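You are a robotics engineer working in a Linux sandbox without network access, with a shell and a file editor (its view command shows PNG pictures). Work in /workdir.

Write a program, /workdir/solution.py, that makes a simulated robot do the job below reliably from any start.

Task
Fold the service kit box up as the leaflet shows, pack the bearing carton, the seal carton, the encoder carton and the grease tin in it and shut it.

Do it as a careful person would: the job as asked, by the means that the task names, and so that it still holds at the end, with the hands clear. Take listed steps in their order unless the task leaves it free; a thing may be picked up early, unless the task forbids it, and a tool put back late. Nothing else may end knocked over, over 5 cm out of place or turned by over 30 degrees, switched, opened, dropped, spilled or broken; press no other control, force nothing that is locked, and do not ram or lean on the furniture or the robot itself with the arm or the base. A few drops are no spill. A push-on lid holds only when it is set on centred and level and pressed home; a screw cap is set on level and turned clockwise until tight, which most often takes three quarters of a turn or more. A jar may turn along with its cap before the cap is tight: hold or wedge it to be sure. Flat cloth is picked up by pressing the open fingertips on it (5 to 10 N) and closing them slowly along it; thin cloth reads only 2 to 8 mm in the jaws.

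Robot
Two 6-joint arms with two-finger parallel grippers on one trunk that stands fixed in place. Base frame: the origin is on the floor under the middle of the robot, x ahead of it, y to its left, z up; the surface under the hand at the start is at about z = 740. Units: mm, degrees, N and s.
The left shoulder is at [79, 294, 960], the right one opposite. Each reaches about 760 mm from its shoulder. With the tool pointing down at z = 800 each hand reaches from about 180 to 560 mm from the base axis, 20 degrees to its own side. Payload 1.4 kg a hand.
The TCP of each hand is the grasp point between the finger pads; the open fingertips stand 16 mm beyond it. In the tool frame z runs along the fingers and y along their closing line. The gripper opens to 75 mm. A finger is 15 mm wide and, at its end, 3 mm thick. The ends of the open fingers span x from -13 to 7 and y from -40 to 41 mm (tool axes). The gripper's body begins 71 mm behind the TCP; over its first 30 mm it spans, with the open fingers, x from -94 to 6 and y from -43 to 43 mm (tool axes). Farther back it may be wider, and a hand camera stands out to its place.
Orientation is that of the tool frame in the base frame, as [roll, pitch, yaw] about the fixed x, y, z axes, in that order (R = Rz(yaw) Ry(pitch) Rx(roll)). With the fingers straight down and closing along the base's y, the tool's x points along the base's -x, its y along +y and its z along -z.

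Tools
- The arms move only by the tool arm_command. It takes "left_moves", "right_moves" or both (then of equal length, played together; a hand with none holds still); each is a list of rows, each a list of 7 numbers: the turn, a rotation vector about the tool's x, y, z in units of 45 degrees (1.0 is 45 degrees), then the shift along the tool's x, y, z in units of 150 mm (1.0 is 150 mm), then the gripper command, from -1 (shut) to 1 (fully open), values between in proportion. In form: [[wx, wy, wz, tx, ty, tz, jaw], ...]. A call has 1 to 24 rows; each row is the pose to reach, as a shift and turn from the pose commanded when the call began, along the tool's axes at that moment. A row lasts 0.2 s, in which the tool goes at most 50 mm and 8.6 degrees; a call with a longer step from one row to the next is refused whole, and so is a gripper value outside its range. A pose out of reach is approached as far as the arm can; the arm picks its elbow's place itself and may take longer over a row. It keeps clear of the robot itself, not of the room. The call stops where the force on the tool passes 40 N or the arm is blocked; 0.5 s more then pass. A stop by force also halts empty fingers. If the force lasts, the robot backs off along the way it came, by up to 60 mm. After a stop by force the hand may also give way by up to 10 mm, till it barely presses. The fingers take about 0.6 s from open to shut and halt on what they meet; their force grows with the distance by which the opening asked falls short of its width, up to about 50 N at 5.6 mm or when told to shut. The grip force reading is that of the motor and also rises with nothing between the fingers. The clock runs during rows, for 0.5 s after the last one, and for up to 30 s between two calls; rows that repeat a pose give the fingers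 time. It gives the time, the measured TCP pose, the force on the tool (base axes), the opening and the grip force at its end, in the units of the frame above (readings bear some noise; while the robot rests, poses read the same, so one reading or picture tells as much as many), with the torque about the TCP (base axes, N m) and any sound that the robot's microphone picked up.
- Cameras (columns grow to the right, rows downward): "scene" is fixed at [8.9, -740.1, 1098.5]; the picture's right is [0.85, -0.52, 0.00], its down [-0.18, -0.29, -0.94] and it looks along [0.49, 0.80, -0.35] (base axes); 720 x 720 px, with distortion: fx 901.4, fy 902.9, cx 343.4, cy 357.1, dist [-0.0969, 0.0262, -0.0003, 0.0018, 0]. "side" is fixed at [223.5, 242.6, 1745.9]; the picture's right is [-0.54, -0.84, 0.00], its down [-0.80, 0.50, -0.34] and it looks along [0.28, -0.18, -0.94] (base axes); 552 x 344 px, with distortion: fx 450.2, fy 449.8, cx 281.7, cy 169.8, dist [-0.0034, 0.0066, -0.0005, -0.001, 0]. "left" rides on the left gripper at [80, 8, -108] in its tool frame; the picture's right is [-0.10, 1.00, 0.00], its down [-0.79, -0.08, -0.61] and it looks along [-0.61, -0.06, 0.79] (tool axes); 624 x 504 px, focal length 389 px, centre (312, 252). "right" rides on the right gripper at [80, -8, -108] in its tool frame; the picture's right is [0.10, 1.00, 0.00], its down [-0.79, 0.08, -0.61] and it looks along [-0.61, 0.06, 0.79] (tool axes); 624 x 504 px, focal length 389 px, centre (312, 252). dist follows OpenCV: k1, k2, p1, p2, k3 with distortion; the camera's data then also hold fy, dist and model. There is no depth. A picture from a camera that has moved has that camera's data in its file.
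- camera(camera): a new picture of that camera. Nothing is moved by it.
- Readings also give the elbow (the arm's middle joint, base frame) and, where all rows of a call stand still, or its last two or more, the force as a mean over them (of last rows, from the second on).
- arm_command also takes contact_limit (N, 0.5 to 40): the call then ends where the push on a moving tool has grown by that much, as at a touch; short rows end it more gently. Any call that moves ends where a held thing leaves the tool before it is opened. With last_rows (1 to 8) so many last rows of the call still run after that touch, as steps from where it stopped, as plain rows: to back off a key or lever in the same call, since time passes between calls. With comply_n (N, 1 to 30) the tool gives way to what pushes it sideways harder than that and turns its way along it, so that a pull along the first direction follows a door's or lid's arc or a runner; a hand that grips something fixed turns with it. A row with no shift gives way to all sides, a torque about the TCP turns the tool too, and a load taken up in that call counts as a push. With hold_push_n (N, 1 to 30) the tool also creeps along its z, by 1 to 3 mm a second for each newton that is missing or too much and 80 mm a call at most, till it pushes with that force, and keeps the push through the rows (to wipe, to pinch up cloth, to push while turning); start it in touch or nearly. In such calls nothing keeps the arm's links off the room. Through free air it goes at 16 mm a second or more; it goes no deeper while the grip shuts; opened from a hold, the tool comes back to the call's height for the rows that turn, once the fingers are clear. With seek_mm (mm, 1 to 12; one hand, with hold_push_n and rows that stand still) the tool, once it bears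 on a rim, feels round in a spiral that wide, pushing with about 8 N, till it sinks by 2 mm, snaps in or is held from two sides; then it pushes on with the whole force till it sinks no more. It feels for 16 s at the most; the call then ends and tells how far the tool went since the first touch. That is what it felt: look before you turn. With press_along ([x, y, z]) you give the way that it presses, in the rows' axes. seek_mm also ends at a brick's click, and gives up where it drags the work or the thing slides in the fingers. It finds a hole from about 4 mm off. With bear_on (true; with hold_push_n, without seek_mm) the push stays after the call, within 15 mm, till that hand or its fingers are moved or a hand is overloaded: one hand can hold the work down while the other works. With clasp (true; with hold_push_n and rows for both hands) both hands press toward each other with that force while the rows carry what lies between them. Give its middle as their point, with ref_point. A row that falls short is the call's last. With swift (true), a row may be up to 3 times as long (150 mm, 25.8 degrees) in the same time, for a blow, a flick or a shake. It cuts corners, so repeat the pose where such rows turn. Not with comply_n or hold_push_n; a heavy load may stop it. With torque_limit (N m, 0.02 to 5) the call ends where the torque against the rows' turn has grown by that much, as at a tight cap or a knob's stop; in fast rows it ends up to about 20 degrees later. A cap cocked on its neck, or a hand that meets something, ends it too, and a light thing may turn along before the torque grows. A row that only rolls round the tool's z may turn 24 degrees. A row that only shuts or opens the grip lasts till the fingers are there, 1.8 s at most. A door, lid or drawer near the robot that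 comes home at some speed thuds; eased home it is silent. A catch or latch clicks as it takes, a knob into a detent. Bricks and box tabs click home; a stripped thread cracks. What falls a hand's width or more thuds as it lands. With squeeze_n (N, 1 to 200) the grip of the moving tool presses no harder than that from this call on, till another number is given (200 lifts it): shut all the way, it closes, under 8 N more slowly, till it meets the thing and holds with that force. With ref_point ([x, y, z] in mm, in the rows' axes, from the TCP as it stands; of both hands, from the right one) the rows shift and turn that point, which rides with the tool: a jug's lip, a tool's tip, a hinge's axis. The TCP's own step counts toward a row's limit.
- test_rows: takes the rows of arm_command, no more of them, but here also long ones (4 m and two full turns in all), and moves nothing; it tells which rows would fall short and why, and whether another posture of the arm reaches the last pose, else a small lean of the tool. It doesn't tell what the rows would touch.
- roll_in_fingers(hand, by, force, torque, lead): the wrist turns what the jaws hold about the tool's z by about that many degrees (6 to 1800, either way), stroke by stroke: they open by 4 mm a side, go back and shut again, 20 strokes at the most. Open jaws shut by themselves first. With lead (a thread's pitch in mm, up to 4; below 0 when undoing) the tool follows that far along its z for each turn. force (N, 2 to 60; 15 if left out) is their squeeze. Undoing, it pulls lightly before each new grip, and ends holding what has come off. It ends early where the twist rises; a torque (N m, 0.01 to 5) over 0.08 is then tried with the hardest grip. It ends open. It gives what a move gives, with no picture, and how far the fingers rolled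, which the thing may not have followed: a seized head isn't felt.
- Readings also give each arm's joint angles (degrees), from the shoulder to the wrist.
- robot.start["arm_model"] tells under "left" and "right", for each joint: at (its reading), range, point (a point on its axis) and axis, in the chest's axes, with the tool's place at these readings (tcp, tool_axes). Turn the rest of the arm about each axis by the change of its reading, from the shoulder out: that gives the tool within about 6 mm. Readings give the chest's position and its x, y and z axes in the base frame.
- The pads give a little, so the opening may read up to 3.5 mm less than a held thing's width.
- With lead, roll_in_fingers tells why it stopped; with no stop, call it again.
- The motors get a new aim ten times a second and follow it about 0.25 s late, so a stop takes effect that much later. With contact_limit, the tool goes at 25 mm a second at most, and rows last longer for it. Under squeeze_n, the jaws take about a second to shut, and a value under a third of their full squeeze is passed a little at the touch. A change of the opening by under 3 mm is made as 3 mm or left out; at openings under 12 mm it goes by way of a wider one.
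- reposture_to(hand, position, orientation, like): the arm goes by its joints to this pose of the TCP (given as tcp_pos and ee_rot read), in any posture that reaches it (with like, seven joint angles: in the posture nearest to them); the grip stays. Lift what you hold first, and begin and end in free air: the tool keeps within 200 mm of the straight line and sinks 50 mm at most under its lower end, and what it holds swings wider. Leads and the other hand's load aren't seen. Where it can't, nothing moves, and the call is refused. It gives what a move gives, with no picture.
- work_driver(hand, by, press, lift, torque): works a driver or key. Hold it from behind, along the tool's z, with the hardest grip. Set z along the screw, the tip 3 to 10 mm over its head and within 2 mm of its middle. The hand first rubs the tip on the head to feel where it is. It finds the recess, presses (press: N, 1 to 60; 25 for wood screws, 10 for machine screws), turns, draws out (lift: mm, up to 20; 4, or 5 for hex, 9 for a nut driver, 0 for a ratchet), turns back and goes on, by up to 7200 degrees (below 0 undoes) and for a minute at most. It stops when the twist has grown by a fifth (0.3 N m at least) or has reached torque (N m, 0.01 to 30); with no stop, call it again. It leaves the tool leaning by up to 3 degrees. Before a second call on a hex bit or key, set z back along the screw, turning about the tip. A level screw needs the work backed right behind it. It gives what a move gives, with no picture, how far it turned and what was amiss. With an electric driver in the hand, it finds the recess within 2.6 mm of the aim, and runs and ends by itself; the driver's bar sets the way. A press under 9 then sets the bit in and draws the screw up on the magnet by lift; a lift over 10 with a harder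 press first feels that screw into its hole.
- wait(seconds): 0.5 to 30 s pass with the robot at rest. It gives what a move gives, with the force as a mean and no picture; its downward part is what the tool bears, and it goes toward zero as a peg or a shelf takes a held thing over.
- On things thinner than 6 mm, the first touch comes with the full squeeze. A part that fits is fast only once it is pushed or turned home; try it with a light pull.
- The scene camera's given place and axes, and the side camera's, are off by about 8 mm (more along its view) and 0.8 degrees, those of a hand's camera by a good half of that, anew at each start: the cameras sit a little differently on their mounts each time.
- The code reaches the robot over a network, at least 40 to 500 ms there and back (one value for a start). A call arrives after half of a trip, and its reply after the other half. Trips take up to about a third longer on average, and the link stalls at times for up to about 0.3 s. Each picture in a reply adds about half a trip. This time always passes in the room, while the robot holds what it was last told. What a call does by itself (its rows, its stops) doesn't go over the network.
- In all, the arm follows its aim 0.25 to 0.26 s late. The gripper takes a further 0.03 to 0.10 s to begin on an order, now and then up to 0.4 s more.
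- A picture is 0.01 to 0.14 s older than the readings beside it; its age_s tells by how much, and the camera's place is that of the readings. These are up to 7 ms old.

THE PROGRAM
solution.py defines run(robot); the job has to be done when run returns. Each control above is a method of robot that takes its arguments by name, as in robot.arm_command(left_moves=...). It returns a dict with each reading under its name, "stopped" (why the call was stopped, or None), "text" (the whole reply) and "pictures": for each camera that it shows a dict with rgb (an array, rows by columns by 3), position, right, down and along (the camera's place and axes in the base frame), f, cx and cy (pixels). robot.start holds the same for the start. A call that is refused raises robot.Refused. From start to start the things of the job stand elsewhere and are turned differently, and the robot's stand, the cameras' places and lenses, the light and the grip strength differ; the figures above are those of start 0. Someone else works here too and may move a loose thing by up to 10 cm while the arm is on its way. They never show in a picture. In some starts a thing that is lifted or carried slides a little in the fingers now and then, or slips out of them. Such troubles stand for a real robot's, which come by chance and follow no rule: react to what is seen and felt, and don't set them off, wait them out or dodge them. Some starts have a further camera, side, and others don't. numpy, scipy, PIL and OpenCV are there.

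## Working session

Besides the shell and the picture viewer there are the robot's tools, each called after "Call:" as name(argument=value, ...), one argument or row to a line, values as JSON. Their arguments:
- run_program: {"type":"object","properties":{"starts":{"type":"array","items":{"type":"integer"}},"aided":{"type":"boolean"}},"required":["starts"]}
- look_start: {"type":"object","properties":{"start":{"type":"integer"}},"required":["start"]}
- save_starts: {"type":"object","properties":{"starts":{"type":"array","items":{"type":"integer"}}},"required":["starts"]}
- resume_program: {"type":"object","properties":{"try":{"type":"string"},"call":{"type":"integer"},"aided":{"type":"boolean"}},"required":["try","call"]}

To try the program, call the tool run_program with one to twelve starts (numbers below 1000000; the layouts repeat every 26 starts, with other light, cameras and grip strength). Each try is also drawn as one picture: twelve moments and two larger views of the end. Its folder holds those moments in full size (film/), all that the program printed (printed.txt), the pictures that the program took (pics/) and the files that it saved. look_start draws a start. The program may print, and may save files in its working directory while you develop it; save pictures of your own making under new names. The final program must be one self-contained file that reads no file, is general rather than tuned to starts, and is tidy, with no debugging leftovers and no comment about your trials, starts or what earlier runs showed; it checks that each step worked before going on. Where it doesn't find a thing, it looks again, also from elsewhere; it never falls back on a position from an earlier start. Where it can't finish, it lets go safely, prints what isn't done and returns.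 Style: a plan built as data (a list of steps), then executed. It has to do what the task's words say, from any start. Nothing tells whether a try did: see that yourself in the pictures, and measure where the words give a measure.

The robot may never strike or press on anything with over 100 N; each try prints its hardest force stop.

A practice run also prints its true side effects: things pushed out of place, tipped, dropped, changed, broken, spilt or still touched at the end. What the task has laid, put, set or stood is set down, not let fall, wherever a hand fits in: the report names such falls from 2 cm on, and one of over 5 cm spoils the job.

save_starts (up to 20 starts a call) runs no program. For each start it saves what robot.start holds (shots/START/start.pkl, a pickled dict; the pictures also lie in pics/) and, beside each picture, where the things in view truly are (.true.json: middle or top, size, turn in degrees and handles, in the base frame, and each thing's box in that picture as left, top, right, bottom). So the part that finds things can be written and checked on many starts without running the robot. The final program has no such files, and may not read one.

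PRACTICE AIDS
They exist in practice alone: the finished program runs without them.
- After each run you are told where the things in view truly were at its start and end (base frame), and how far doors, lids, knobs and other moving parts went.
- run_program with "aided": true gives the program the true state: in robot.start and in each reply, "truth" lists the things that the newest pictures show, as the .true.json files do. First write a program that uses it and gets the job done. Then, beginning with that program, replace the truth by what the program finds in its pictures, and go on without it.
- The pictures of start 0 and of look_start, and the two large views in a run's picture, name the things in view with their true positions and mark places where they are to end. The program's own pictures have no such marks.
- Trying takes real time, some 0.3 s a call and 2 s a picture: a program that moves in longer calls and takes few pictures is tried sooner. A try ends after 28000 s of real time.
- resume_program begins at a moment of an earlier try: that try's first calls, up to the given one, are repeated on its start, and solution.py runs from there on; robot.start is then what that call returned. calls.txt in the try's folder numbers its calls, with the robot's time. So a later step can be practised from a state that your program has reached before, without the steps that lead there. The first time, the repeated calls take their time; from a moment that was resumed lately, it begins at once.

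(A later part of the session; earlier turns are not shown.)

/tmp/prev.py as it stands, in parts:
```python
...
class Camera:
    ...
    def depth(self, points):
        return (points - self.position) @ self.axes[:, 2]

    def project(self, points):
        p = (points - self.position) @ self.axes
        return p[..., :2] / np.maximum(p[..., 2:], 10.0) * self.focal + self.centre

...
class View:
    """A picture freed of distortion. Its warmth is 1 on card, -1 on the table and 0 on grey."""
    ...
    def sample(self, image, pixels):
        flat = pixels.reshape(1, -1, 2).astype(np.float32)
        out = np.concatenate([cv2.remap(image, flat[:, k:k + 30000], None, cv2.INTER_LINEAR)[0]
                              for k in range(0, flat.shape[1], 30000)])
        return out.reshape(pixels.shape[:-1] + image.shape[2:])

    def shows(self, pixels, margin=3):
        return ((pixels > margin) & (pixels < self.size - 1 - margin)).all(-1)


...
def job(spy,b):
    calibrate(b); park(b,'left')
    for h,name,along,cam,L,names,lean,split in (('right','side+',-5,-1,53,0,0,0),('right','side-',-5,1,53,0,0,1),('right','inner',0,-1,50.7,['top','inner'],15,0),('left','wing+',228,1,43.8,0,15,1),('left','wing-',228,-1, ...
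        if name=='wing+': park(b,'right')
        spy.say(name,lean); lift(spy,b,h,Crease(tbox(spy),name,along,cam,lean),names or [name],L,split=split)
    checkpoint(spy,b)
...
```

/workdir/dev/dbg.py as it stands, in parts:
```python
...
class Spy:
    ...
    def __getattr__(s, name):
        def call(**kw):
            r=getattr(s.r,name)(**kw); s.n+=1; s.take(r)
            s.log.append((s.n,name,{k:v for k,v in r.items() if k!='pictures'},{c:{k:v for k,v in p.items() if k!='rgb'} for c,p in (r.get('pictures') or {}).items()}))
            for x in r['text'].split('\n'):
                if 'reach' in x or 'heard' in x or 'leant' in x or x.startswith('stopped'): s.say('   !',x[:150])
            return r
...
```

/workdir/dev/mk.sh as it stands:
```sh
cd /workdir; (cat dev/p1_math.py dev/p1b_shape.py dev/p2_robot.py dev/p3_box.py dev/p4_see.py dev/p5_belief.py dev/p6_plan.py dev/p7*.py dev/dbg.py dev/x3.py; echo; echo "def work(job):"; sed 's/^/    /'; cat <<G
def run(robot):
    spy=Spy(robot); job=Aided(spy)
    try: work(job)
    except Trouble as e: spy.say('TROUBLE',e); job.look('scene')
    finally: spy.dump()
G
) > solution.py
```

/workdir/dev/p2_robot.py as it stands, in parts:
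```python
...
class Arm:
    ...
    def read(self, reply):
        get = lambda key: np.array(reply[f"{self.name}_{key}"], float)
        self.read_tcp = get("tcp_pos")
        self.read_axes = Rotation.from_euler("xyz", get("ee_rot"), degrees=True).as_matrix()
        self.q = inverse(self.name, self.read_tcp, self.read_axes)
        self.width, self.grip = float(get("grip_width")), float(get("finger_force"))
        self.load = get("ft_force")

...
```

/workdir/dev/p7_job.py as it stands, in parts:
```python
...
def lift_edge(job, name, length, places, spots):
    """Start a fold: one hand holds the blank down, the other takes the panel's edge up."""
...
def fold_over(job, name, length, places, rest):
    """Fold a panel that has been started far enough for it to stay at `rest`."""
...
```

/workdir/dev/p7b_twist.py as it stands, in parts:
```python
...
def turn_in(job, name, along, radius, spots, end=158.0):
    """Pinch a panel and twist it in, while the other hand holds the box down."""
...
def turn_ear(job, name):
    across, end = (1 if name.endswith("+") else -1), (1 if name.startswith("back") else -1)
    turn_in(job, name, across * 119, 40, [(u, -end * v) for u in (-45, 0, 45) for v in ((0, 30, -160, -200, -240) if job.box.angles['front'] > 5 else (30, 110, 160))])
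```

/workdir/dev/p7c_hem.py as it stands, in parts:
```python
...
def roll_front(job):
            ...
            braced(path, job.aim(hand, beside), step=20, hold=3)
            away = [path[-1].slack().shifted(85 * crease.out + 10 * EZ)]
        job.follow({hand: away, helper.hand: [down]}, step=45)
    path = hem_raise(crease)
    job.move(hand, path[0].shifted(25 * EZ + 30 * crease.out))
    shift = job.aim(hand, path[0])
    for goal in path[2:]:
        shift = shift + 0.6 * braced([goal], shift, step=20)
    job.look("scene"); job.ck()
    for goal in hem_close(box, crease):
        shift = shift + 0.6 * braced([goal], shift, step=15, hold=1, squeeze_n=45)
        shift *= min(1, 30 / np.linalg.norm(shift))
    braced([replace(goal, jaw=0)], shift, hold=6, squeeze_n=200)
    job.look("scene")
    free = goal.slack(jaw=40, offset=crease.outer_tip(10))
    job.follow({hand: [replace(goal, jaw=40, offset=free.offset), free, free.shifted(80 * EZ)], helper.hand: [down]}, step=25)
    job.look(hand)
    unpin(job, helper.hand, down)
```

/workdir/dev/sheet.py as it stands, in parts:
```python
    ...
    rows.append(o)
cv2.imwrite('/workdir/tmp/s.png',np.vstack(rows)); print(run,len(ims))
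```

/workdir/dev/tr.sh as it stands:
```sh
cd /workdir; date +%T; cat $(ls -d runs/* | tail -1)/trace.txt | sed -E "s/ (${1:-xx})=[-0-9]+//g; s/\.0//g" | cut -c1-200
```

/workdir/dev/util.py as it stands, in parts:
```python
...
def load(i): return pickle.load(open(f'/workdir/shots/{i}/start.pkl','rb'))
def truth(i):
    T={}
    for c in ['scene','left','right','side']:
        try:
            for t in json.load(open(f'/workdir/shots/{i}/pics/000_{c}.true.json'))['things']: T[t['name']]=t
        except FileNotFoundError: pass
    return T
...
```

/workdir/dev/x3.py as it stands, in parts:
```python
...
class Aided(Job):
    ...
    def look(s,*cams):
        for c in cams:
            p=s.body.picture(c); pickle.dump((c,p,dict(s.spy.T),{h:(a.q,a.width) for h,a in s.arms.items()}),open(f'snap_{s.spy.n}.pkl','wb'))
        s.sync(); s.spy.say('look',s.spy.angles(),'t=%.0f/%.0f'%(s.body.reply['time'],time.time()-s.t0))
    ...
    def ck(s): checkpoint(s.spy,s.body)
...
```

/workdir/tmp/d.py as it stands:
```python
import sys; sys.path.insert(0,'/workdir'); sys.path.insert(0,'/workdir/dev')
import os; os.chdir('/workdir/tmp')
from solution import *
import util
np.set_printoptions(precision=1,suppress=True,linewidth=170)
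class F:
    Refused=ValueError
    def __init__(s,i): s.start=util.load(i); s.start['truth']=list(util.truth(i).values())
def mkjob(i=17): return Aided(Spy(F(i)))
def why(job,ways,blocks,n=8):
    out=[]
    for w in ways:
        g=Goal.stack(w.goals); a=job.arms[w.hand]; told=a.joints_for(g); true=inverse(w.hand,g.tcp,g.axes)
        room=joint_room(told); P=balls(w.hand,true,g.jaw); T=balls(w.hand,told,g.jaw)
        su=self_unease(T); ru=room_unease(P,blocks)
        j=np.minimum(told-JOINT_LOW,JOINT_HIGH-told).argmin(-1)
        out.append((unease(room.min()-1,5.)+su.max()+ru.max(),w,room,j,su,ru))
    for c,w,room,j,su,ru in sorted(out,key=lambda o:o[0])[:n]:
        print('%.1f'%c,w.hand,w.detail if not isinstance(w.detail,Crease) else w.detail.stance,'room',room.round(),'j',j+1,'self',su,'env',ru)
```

```bash
cd /workdir; for r in 030 031 034 036 049 052 055 064 065; do echo == $r; sed -n '/^def work/,/^def run/p' runs/$r*/solution.py | head -14; done; cat runs/031*/trace.txt | sed -E "s/\.0//g" | cut -c1-150
```

```text
== 030
def work(job):
    for s,m in ((1,'+'),(-1,'-')):
        lift_edge(job,'side'+m,53,(-60,-30,0,30,60),[(-s*u,v) for u in (15,65) for v in (-55,-20,20,55)])
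        job.ck()
        fold_over(job,'side'+m,53,(-55,-28,0,28,55),job.box.angles['side'+m])
        job.ck()
    job.look('scene')
def run(robot):
== 031
def work(job):
    for s,m in ((1,'+'),(-1,'-')):
        lift_edge(job,'side'+m,53,(-60,-30,0,30,60),[(-s*u,v) for u in (15,65) for v in (-55,-20,20,55)])
        job.ck()
        fold_over(job,'side'+m,53,(-55,-28,0,28,55),job.box.angles['side'+m])
        job.ck()
    job.look('scene')
def run(robot):
== 034
def work(job):
    job.back('033',105)
    turn_ear(job,'back ear-'); job.ck()
    roll_front(job); job.ck()
    job.look('scene')
def run(robot):
== 036
def work(job):
    job.back('034',120)
    roll_front(job); job.ck()
    job.look('scene')
def run(robot):
== 049
def work(job):
    job.back('044',206)
    arm=job.arms['left']; t0,a0=arm.commanded; out=[]
    ch=np.random.default_rng(1)
    def probe(y,z,R,jaw=67):
        P=[vec(x,y,z) for x in np.linspace(300,162,24)]
        if joint_room(inverse('left',P[0],R))<2: return
        rows=[[float(v) for v in (*turn_of(a0.T@R)/45,*a0.T@(p-t0)/150,2*jaw/75-1)] for p in P]
        t=job.spy.r.test_rows(left_moves=rows)['text']; m=re.search(r'\(row (\d+): ([^;]*); short by ([\d.]+)',t)
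        out.append((inverse('left',np.array(P),R),jaw,t))
    probe(139,734,forward('left',vec(-41.7,23.9,142.4,10,14.6,39.4))[1])
    for _ in range(160):
        probe(ch.uniform(-20,280),ch.uniform(690,800),tool_axes(ch.uniform(30,250),ch.uniform(-25,40),ch.uniform(-30,30)))
    pickle.dump(out,open('tests.pkl','wb'))
== 052
def work(job):
    job.back('044',206)
    for n,L,P in (('wing+',43.8,(205,228,250)),('wing-',43.8,(205,228,250)),('flap',44.4,(-30,0,30))):
        pinch_up(job,n,L,P)
        if n=='flap': job.ck()
        fold_over(job,n,L,P,job.box.angles[n])
        if n=='wing+': job.ck(); slide(job,(405,-85),0)
    job.rest('left'); job.look('scene')
    job.ck()
def run(robot):
== 055
def work(job):
    job.back('053',370)
    turn_ear(job,'back ear-')
    turn_ear(job,'back ear+')
    job.rest('left'); job.rest('right'); job.look('scene')
    job.ck()
    raise_back(job)
    job.rest('left'); job.rest('right'); job.look('scene')
    job.ck()
def run(robot):
== 064
def work(job):
    job.back('055',410)
    fold_over(job,'wing-',43.8,(205,228,250),90)
    fold_over(job,'wing+',43.8,(205,228,250),90)
    raise_back(job)
    job.rest('left'); job.rest('right'); job.look('scene')
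    for name,cell in CELLS.items(): pack(job,name,cell)
    job.rest('left'); job.rest('right'); job.look('scene','side')
    job.ck(); job.shift=np.zeros(3)
    shut(job)
    job.rest('left'); job.rest('right'); job.look('scene','side')
    job.ck()
def run(robot):
== 065
def work(job):
    job.back('055',410)
    fold_over(job,'wing-',43.8,(205,228,250),90)
    fold_over(job,'wing+',43.8,(205,228,250),90)
    job.ck()
    raise_back(job)
    job.rest('left'); job.rest('right'); job.look('scene')
    assert job.box.angles['back']>25
    for name,cell in CELLS.items(): pack(job,name,cell)
    job.rest('left'); job.rest('right'); job.look('scene','side')
    job.ck(); job.shift=np.zeros(3)
    shut(job)
    job.rest('left'); job.rest('right'); job.look('scene','side')
    job.ck()
0 lift side+ right (-60, -1, -25) 0.9 0.4 (-65, -55)
5 look  box [391, -77, 741] 0 0 t=14/9
8    touch out (55,-1) in (-19,5) ph-5 w75 S0 [6, -1, 4] 36mm 7° | [-4, 5, 26]  [391, -77, 741] 0
9    up out (37,23) in (-35,6) ph13 w75 S0 [14, -1, 0] 94mm 19° | [-9, 2, 19] rs=30 [391, -77, 741] 0
11 look rs=10 box [391, -77, 741] 0 0 t=24/14
13    touch out (49,0) in (-25,6) ph-4 w75 S0 [-4, 0, 1] 12mm 3° | [0, 1, 19] rs=10 [391, -77, 741] 0
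14    up out (-8,24) in (-83,23) ph1 w75 S1 [4, 0, 8] 81mm 18° | [-8, 0, 18] rs=101 [391, -77, 741] 0
16 look rs=66 box [391, -77, 741] 0 0 t=31/18
17 CHECKPOINT 17
17 fold side+ right (-55, 1, 15) 0.2
20 look rs=66 box [391, -77, 741] 0 0 t=42/22
24    touch out (10,-1) in (-42,0) ph-1 w51 S2 [3, 0, 9] 33mm 3° | [1, 0, 0] rs=78 [391, -77, 741] 0
25    roll out (-1,-3) in (-43,-1) ph-2 w42 S10 [3, 1, 21] 67mm 8° | [0, 0, 0] rs=89 [391, -77, 741] 0
26    roll out (-12,7) in (-40,-0) ph15 w29 S5 [-2, -1, 21] 87mm 14° | [1, 0, 0] rs=134 [391, -77, 741] 0
27    roll out (-16,13) in (-40,-1) ph30 w28 S0 [-1, -1, 18] 99mm 18° | [0, 0, -1] rs=128 [391, -77, 741] 0
29    roll out (-21,18) in (-41,-1) ph46 w28 S0 [1, -2, 13] 101mm 19° | [1, 0, 0] rs=133 [391, -77, 741] 0
31 look rs=78 box [392, -77, 741] 0 0 t=64/32
31 CHECKPOINT 31
31 lift side- right (-30, -1, 30) 0.3 0.4 (15, 55)
36 look rs=78 box [392, -77, 741] 0 0 t=82/42
40    touch out (59,-2) in (-15,5) ph-5 w75 S0 [-4, -1, 1] 18mm 4° | [-2, 1, 22] rs=78 [392, -77, 741] 0
41    up out (17,45) in (-57,36) ph7 w75 S0 [-10, -3, 6] 68mm 15° | [7, 1, 21] ls=64 rs=78 [394, -78, 741] 2
43 look ls=29 rs=78 box [394, -78, 741] 2 0 t=93/47
46    touch out (44,13) in (-30,16) ph-2 w75 S0 [-3, 1, 1] 18mm 4° | [-1, -1, 18] ls=32 rs=78 [394, -78, 741] 2
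47    up out (-34,36) in (-109,45) ph-6 w75 S0 [-8, -1, 2] 31mm 6° | [3, 1, 21] ls=132 rs=78 [394, -78, 741] 2
49 look ls=67 rs=78 box [394, -78, 741] 2 0 t=101/51
50 CHECKPOINT 50
50 fold side- left (55, 1, 30) 0.5
53 look ls=67 rs=78 box [394, -78, 741] 2 0 t=108/54
56    touch out (15,-3) in (-36,-3) ph-1 w51 S1 [2, -1, 8] 50mm 9° | [-1, 1, -2] ls=77 rs=78 [392, -78, 741] 2
57    roll out (5,-6) in (-34,-5) ph-2 w39 S9 [-1, 0, 18] 84mm 15° | [-1, 1, -1] ls=90 rs=78 [392, -78, 741] 2
58    roll out (-5,4) in (-30,-3) ph15 w26 S4 [-4, 1, 17] 64mm 10° | [0, 0, -1] ls=128 rs=78 [392, -78, 741] 2
59    roll out (-9,10) in (-31,-3) ph30 w26 S0 [-4, -1, 16] 61mm 9° | [-1, 0, -2] ls=124 rs=78 [392, -78, 741] 2
61    roll out (-15,16) in (-32,-2) ph45 w25 S0 [-3, -2, 13] 65mm 10° | [-1, 0, 0] ls=132 rs=78 [392, -78, 741] 2
63 look ls=76 rs=78 box [392, -78, 741] 2 0 t=129/63
63 CHECKPOINT 63
64 look ls=76 rs=78 box [392, -78, 741] 2 0 t=129/64
```

```bash
cd /workdir; python3 - <<'E'
s=open('dev/p7b_twist.py').read()
a=s.index('    turn_in(job, name, across * 119')
s=s[:a]+'''    turn_in(job, name, across * 119, 40, [(u, -end * v) for u in (-45, 0, 45) for v in (30, 110, 160)])
'''
open('dev/p7b_twist.py','w').write(s)
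s=open('dev/p7c_hem.py').read()
s=s.replace('''    job.look("scene"); job.ck()
    for goal in hem_close''','''    job.look("scene"); job.ck()
    return
    for goal in hem_close''')
open('dev/p7c_hem.py','w').write(s)
E
cat > tmp/body.txt <<'E'
for s,m in ((1,'+'),(-1,'-')):
    lift_edge(job,'side'+m,53,(-60,-30,0,30,60),[(-s*u,v) for u in (15,65) for v in (-55,-20,20,55)])
    fold_over(job,'side'+m,53,(-55,-28,0,28,55),90)
    job.ck()
for n in ('front ear+','front ear-','back ear+','back ear-'):
    turn_ear(job,n)
job.ck()
roll_front(job)
E
bash dev/mk.sh < tmp/body.txt
```

```text
(no output)
```

Call:
run_program(
  starts=[17],
  aided=true,
)

```text
start 17: the program ran to its end; ended at 114 s after 66 calls; force stops 0; side effects: none; picture: runs/075_start17/film.png
truly, at the start (base frame, mm): service kit box middle [391.0, -77.0, 741.0], turned 0.0 degrees; bearing carton middle [302.0, -438.0, 748.0], turned 109.0 degrees; service kit box inside top [391.0, -75.0, 743.0], turned 0.0 degrees; seal carton middle [438.0, -441.0, 748.0], turned -105.0 degrees; encoder carton middle [551.0, 367.0, 749.0], turned 67.0 degrees; grease tin middle [265.0, 311.0, 749.0], turned 45.0 degrees; service kit box left back ear middle [273.0, 31.0, 741.0], turned to 0.0 degrees (shut 90.0, open 0.0); service kit box left lid wing middle [284.0, 138.0, 741.0], turned to 0.0 degrees (shut 90.0, open 0.0); service kit box back wall middle [391.0, 31.0, 741.0], turned to -0.0 degrees (shut 90.0, open 0.0); service kit box left side middle [272.0, -76.0, 741.0], turned to 0.0 degrees (shut 90.0, open 0.0); service kit box lid middle [391.0, 134.0, 741.0], turned to 0.0 degrees (shut 90.0, open 0.0); service kit box left front ear middle [272.0, -184.0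, 741.0], turned to -0.0 degrees (shut 90.0, open 0.0); service kit box front wall middle [390.0, -185.0, 741.0], turned to -0.0 degrees (shut 90.0, open 0.0); service kit box wall top middle [390.0, -215.0, 741.0], turned to -0.0 degrees (shut 90.0, open 0.0); service kit box inner wall middle [390.0, -244.0, 741.0], turned to -0.0 degrees (shut 90.0, open 0.0); service kit box lid flap middle [391.0, 233.0, 741.0], turned to 0.0 degrees (shut 90.0, open 0.0)
truly, at the end (base frame, mm): service kit box middle [385.0, -75.0, 741.0], turned -2.0 degrees; bearing carton middle [302.0, -438.0, 748.0], turned 109.0 degrees; service kit box inside top [385.0, -74.0, 743.0], turned -2.0 degrees; seal carton middle [438.0, -441.0, 748.0], turned -105.0 degrees; encoder carton middle [551.0, 367.0, 749.0], turned 67.0 degrees; grease tin middle [265.0, 311.0, 749.0], turned 45.0 degrees; service kit box right front ear middle [476.0, -186.0, 768.0], turned to 0.5 degrees (shut 90.0, open 0.0); service kit box right side middle [480.0, -79.0, 768.0], turned to 81.5 degrees (shut 90.0, open 0.0); service kit box front wall middle [380.0, -183.0, 742.0], turned to 0.1 degrees (shut 90.0, open 0.0); service kit box wall top middle [379.0, -213.0, 742.0], turned to -0.1 degrees (shut 90.0, open 0.0); service kit box inner wall middle [378.0, -243.0, 742.0], turned to -0.0 degrees (shut 90.0, open 0.0); service kit box right back ear middle [484.0, 29.0, 768.0], turned to 0.5 degrees (shut 90.0, open 0.0); service kit box back wall middle [389.0, 33.0, 742.0], turned to 0.0 degrees (shut 90.0, open 0.0); box leaflet middle [694.0, -101.0, 873.0], turned -71.0 degrees; service kit box left front ear middle [263.0, -178.0, 742.0], turned to 0.1 degrees (shut 90.0, open 0.0); service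 kit box left side middle [267.0, -71.0, 742.0], turned to 0.1 degrees (shut 90.0, open 0.0)
truly, parts that move: service kit box left back ear turns from 90 (shut) to 0 (open) degrees: 0 at the start, 0 to 0.3 on the way, 0.3 at the end; service kit box left lid wing turns from 90 (shut) to 0 (open) degrees: 0 at the start, 0 to 0 on the way, 0 at the end; service kit box back wall turns from 90 (shut) to 0 (open) degrees: -0 at the start, -0 to 0.1 on the way, 0 at the end; service kit box left side turns from 90 (shut) to 0 (open) degrees: 0 at the start, 0 to 0.1 on the way, 0.1 at the end; service kit box lid turns from 90 (shut) to 0 (open) degrees: 0 at the start, 0 to 0 on the way, -0 at the end; service kit box left front ear turns from 90 (shut) to 0 (open) degrees: -0 at the start, -0 to 0.1 on the way, 0.1 at the end; service kit box front wall turns from 90 (shut) to 0 (open) degrees: -0 at the start, -0 to 0.6 on the way, 0.1 at the end; service kit box wall top turns from 90 (shut) to 0 (open) degrees: -0 at the start, -0.1 to -0 on the way, -0.1 at the end
```

```bash
cd /workdir; bash dev/tr.sh
```

```text
05:04:55
0 lift side+ right (-30, -1, -25) 1.7 0.8 (-65, 20)
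4 look  box [391, -77, 741] 0 0 t=14/9
8    touch out (55,-1) in (-20,5) ph-5 w75 S0 [10, 0, 2] 36mm 7° | [-2, 2, 23]  [391, -77, 741] 0
9    up out (37,18) in (-36,2) ph13 w75 S0 [13, -2, 0] 94mm 19° | [-8, -2, 17] rs=24 [388, -78, 741] -1
11 look rs=6 box [388, -78, 741] -1 0 t=25/15
15    touch out (54,-1) in (-21,3) ph-3 w75 S0 [6, 0, 4] 30mm 6° | [1, 0, 19] rs=6 [388, -78, 741] -1
16    up out (37,23) in (-36,6) ph12 w75 S0 [12, -2, 2] 91mm 18° | [-10, -1, 16] rs=37 [389, -78, 741] -1
18 look rs=14 box [389, -78, 741] -2 0 t=35/19
22    touch out (49,-0) in (-26,5) ph-5 w75 S0 [4, -1, 0] 12mm 2° | [1, -1, 19] rs=13 [389, -78, 741] -2
23    up out (22,29) in (-52,21) ph7 w75 S0 [9, 1, 6] 90mm 19° | [-2, -2, 18] rs=59 [388, -79, 741] -2
25 look rs=28 box [388, -79, 741] -2 0 t=44/24
29    touch out (45,9) in (-29,12) ph-2 w75 S0 [8, 1, -1] 17mm 3° | [2, 0, 19] rs=27 [388, -79, 741] -2
30    up out (-4,13) in (-79,11) ph2 w75 S0 [5, 0, 5] 67mm 14° | [-3, -1, 19] rs=93 [388, -79, 741] -2
32 fold side+ right (-55, 1, -10) 2.1
35 look rs=46 box [388, -79, 741] -2 0 t=64/32
39    stand out (44,0) in (-31,1) ph-0 w75 S0 [0, 0, 9] 30mm 2° | [1, 0, 0] rs=46 [388, -79, 741] -2
41 look rs=129 box [388, -78, 741] -2 0 t=72/36
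41    to 135 w22.2 out (-15,12) in (-32,-1) ph38 w21 S0 [0, -2, 21] 99mm 18° | [1, 1, 0] rs=129 [388, -78, 741] -2
43 look rs=68 box [388, -78, 741] -2 0 t=76/38
46    stand out (27,1) in (-48,0) ph0 w75 S0 [-3, -2, 10] 29mm 3° | [0, 0, -1] rs=68 [388, -78, 741] -2
48 look rs=139 rbe=-9 rfe=-10 box [388, -78, 741] -2 0 t=84/42
48    to 155 w22.6 out (-23,14) in (-41,-0) ph37 w23 S5 [2, -1, 18] 100mm 19° | [1, 0, 0] rs=139 rbe=-9 rfe=-10 [388, -78, 741] -2
50 look rs=75 box [387, -77, 741] -2 0 t=88/44
54    stand out (28,1) in (-47,1) ph0 w75 S0 [-2, -2, 8] 29mm 3° | [0, 0, -1] rs=75 [387, -77, 741] -2
56 look rs=141 rbe=-9 rfe=-9 box [387, -77, 741] -2 0 t=97/48
56    to 159 w19.7 out (-24,13) in (-40,0) ph37 w21 S6 [1, -1, 17] 100mm 20° | [0, 0, -1] rs=141 rbe=-9 rfe=-9 [387, -77, 741] -2
58 look rs=79 box [386, -76, 741] -2 0 t=100/50
62    stand out (25,0) in (-50,0) ph-0 w75 S0 [1, -1, 8] 28mm 2° | [0, 0, -1] rs=79 [386, -76, 741] -2
64 look rs=142 rbe=-11 rfe=-11 box [387, -76, 741] -2 0 t=109/56
64    to 163 w17.9 out (-24,13) in (-39,2) ph36 w19 S6 [2, -2, 16] 102mm 21° | [1, 0, -1] rs=142 rbe=-11 rfe=-11 [387, -76, 741] -2
65 CHECKPOINT 65
65 TROUBLE the two hands do not both get there
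66 look rs=82 box [385, -75, 741] -2 0 t=112/59
```

```bash
cd /workdir; ls shots/17/pics shots/23/pics; python3 - <<'E'
import cv2,glob,numpy as np
ims=[]
for i in (17,0,18,23,6,21):
    r=[]
    for c in ('scene','left','right'):
        im=cv2.imread(glob.glob(f'shots/{i}/pics/*{c}.png')[0]); im=cv2.resize(im,(int(im.shape[1]*300/im.shape[0]),300),interpolation=cv2.INTER_AREA); cv2.putText(im,f'{i} {c}',(5,18),0,0.6,(0,255,255),2); r.append(im)
    o=np.zeros((300,1200,3),np.uint8); r=np.hstack(r)[:,:1200]; o[:,:r.shape[1]]=r; ims.append(o)
cv2.imwrite('tmp/s.png',np.vstack(ims))
E
```

```text
shots/17/pics:
000_left.json
000_left.png
000_left.true.json
000_right.json
000_right.png
000_right.true.json
000_scene.json
000_scene.png
000_scene.true.json
000_side.json
000_side.png
000_side.true.json

shots/23/pics:
000_left.json
000_left.png
000_left.true.json
000_right.json
000_right.png
000_right.true.json
000_scene.json
000_scene.png
000_scene.true.json
000_side.json
000_side.png
000_side.true.json
```

View /workdir/tmp/s.png

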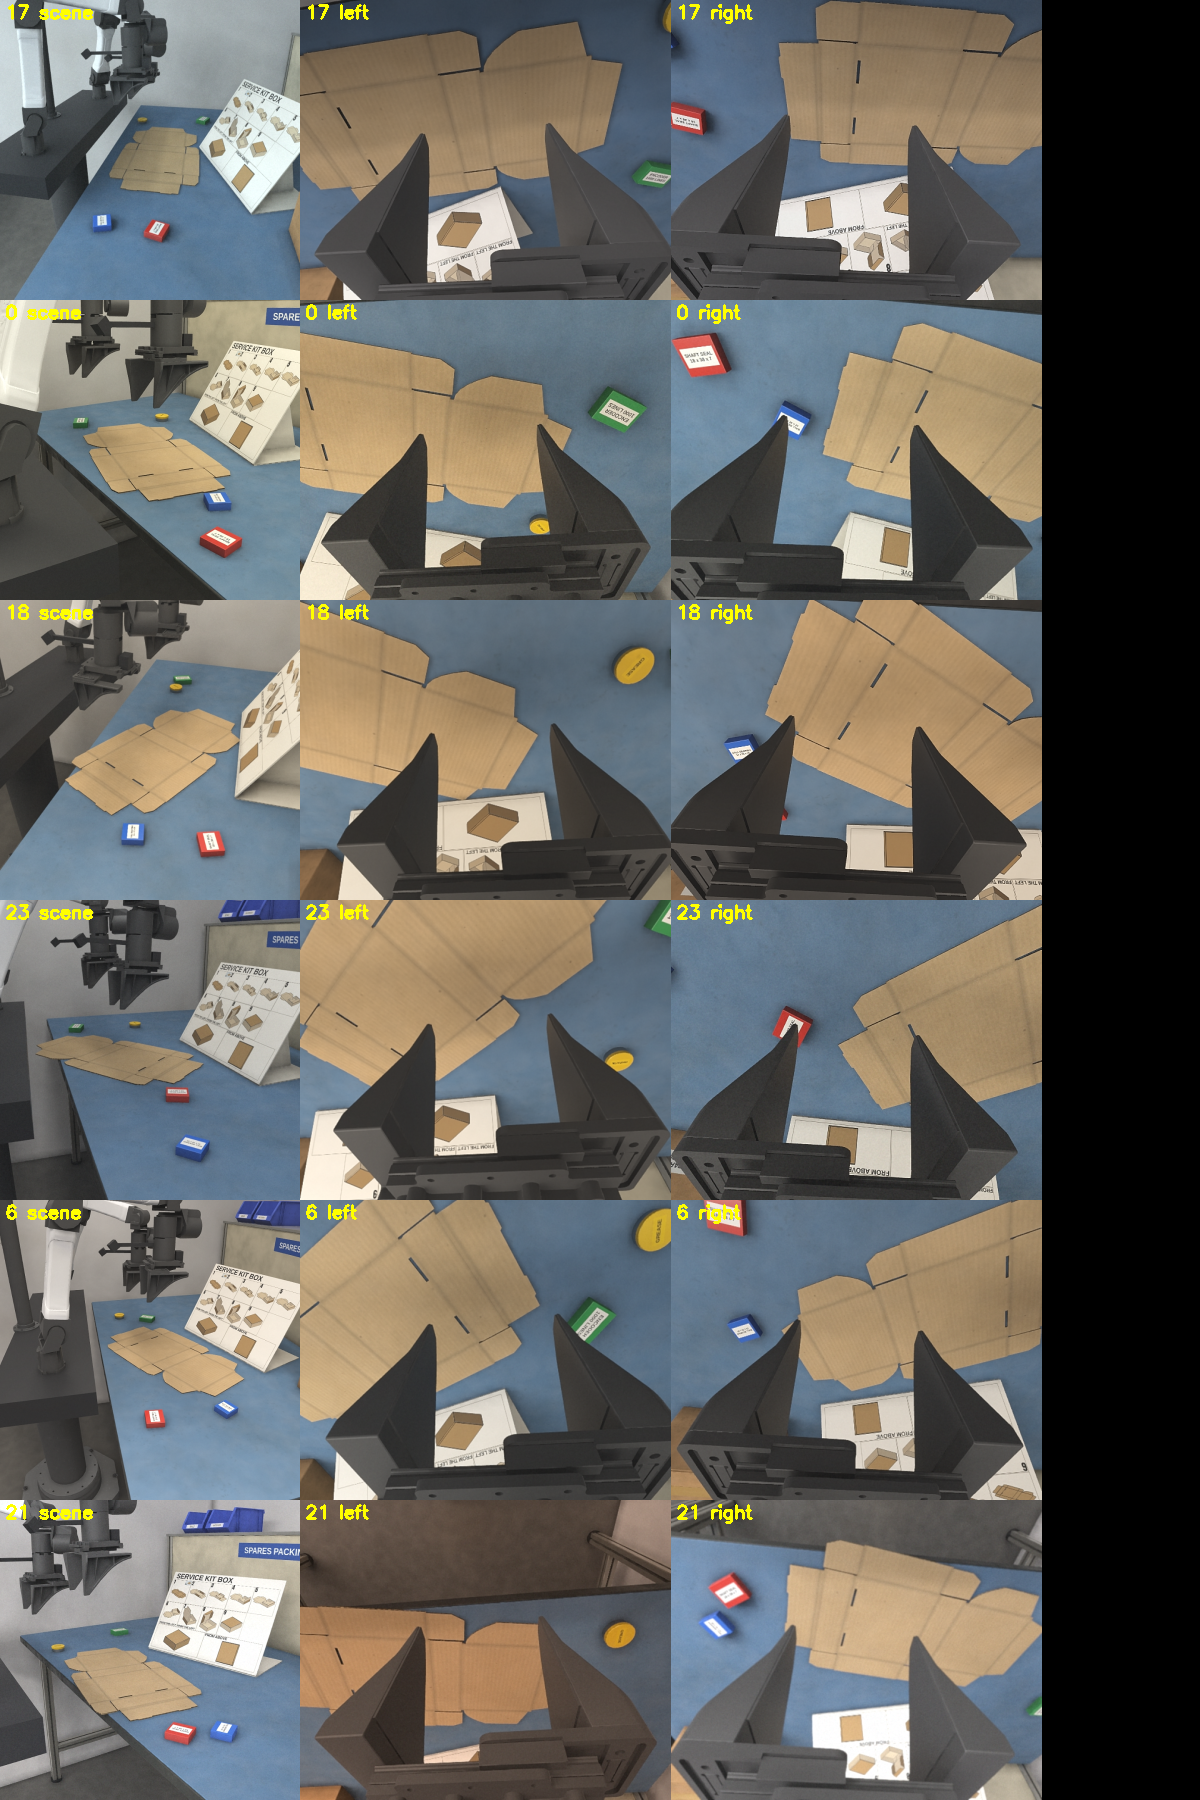

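```bash
cd /workdir; cat dev/util.py | head -30; cat > tmp/bev.py <<'E'
from d import *
import glob
def bev(v,cam=None,S=4):
    cam=cam or v.camera
    X,Y=np.meshgrid(np.arange(900,100,-S),np.arange(700,-700,-S),indexing='ij')
    P=np.dstack([X,Y,0*X+740.]); px=cam.project(P)
    return v.sample(v.rgb,px)*(v.shows(px)&(cam.depth(P)>50))[...,None]
out=[]
for i in range(26):
    s=util.load(i); T=util.truth(i)
    c='side' if 'side' in s['pictures'] else 'scene'
    im=np.clip(bev(View(c,s['pictures'][c],{})),0,255).astype(np.uint8)[...,::-1].copy()
    cv2.putText(im,f'{i} {c}',(5,18),0,0.6,(0,255,255),2)
    for x in (200,300,400,500,600): cv2.line(im,(170,(900-x)//4),(180,(900-x)//4),(0,0,255),1)
    L=T.get('box leaflet'); print(i,L and (L['centre'],L['size'],L['yaw']),[T[k]['centre']+[T[k]['yaw']] for k in T if k=='service kit box'])
    out.append(im)
out+= [0*im]*4
cv2.imwrite('s.png',np.vstack([np.hstack(out[k:k+5]) for k in range(0,30,5)]))
E
cd tmp; python3 bev.py
```

```text
import json,pickle,numpy as np,cv2
def load(i): return pickle.load(open(f'/workdir/shots/{i}/start.pkl','rb'))
def truth(i):
    T={}
    for c in ['scene','left','right','side']:
        try:
            for t in json.load(open(f'/workdir/shots/{i}/pics/000_{c}.true.json'))['things']: T[t['name']]=t
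        except FileNotFoundError: pass
    return T
def box_truth(i):
    T=truth(i); b=T['service kit box']; c=np.array(b['centre'],float); y=np.radians(b['yaw'])
    if 'service kit box lid flap' in T and 'service kit box inner wall' in T:
        d=np.array(T['service kit box lid flap']['centre'])-np.array(T['service kit box inner wall']['centre']); y=np.arctan2(d[1],d[0])-np.pi/2
    return c,y
def proj(p,P):
    P=np.asarray(P,float); d=P-np.array(p['position'])
    z=d@np.array(p['along']); x=d@np.array(p['right'])/z; y=d@np.array(p['down'])/z
    if 'dist' in p:
        k1,k2,p1,p2,k3=p['dist']; r2=x*x+y*y; s=1+k1*r2+k2*r2**2+k3*r2**3
        x,y=x*s+2*p1*x*y+p2*(r2+2*x*x), y*s+p1*(r2+2*y*y)+2*p2*x*y
    return np.stack([p['f']*x+p['cx'],p.get('fy',p['f'])*y+p['cy']],-1)
def loadpic(path):
    p=json.load(open(path.replace('.png','.json'))); p['rgb']=cv2.imread(path)[:,:,::-1].copy()
    for k in ('position','right','down','along'): p[k]=np.array(p[k])
    return p
def save(name,rgb): cv2.imwrite('/workdir/tmp/'+name+'.png',np.ascontiguousarray(rgb[:,:,::-1]) if rgb.ndim==3 else rgb)
0 None [[486.0, -14.0, 741.0, -12.0]]
1 None [[367.0, -51.0, 741.0, 17.0]]
2 None [[494.0, -39.0, 741.0, 17.0]]
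3 None [[396.0, -126.0, 741.0, -21.0]]
4 None [[397.0, 138.0, 741.0, 179.0]]
5 None [[401.0, -96.0, 741.0, -20.0]]
6 None [[410.0, -35.0, 741.0, -154.0]]
7 None [[390.0, -52.0, 741.0, 167.0]]
8 None [[389.0, -81.0, 741.0, 13.0]]
9 None [[335.0, 64.0, 741.0, -9.0]]
10 None [[391.0, 46.0, 741.0, -156.0]]
11 None [[451.0, 18.0, 741.0, 0.0]]
12 None [[373.0, 33.0, 741.0, 2.0]]
13 None [[534.0, 48.0, 741.0, 25.0]]
14 None [[469.0, -101.0, 741.0, -8.0]]
15 None [[498.0, 43.0, 741.0, -1.0]]
16 None [[457.0, -97.0, 741.0, 16.0]]
17 None [[391.0, -77.0, 741.0, 0.0]]
18 None [[416.0, -52.0, 741.0, -27.0]]
19 None [[408.0, -65.0, 741.0, 6.0]]
20 None [[460.0, -165.0, 741.0, 24.0]]
21 None [[488.0, -151.0, 741.0, -8.0]]
22 None [[358.0, -40.0, 741.0, 14.0]]
23 None [[449.0, 16.0, 741.0, 37.0]]
24 None [[431.0, 89.0, 741.0, -180.0]]
25 None [[457.0, -28.0, 741.0, 0.0]]
```

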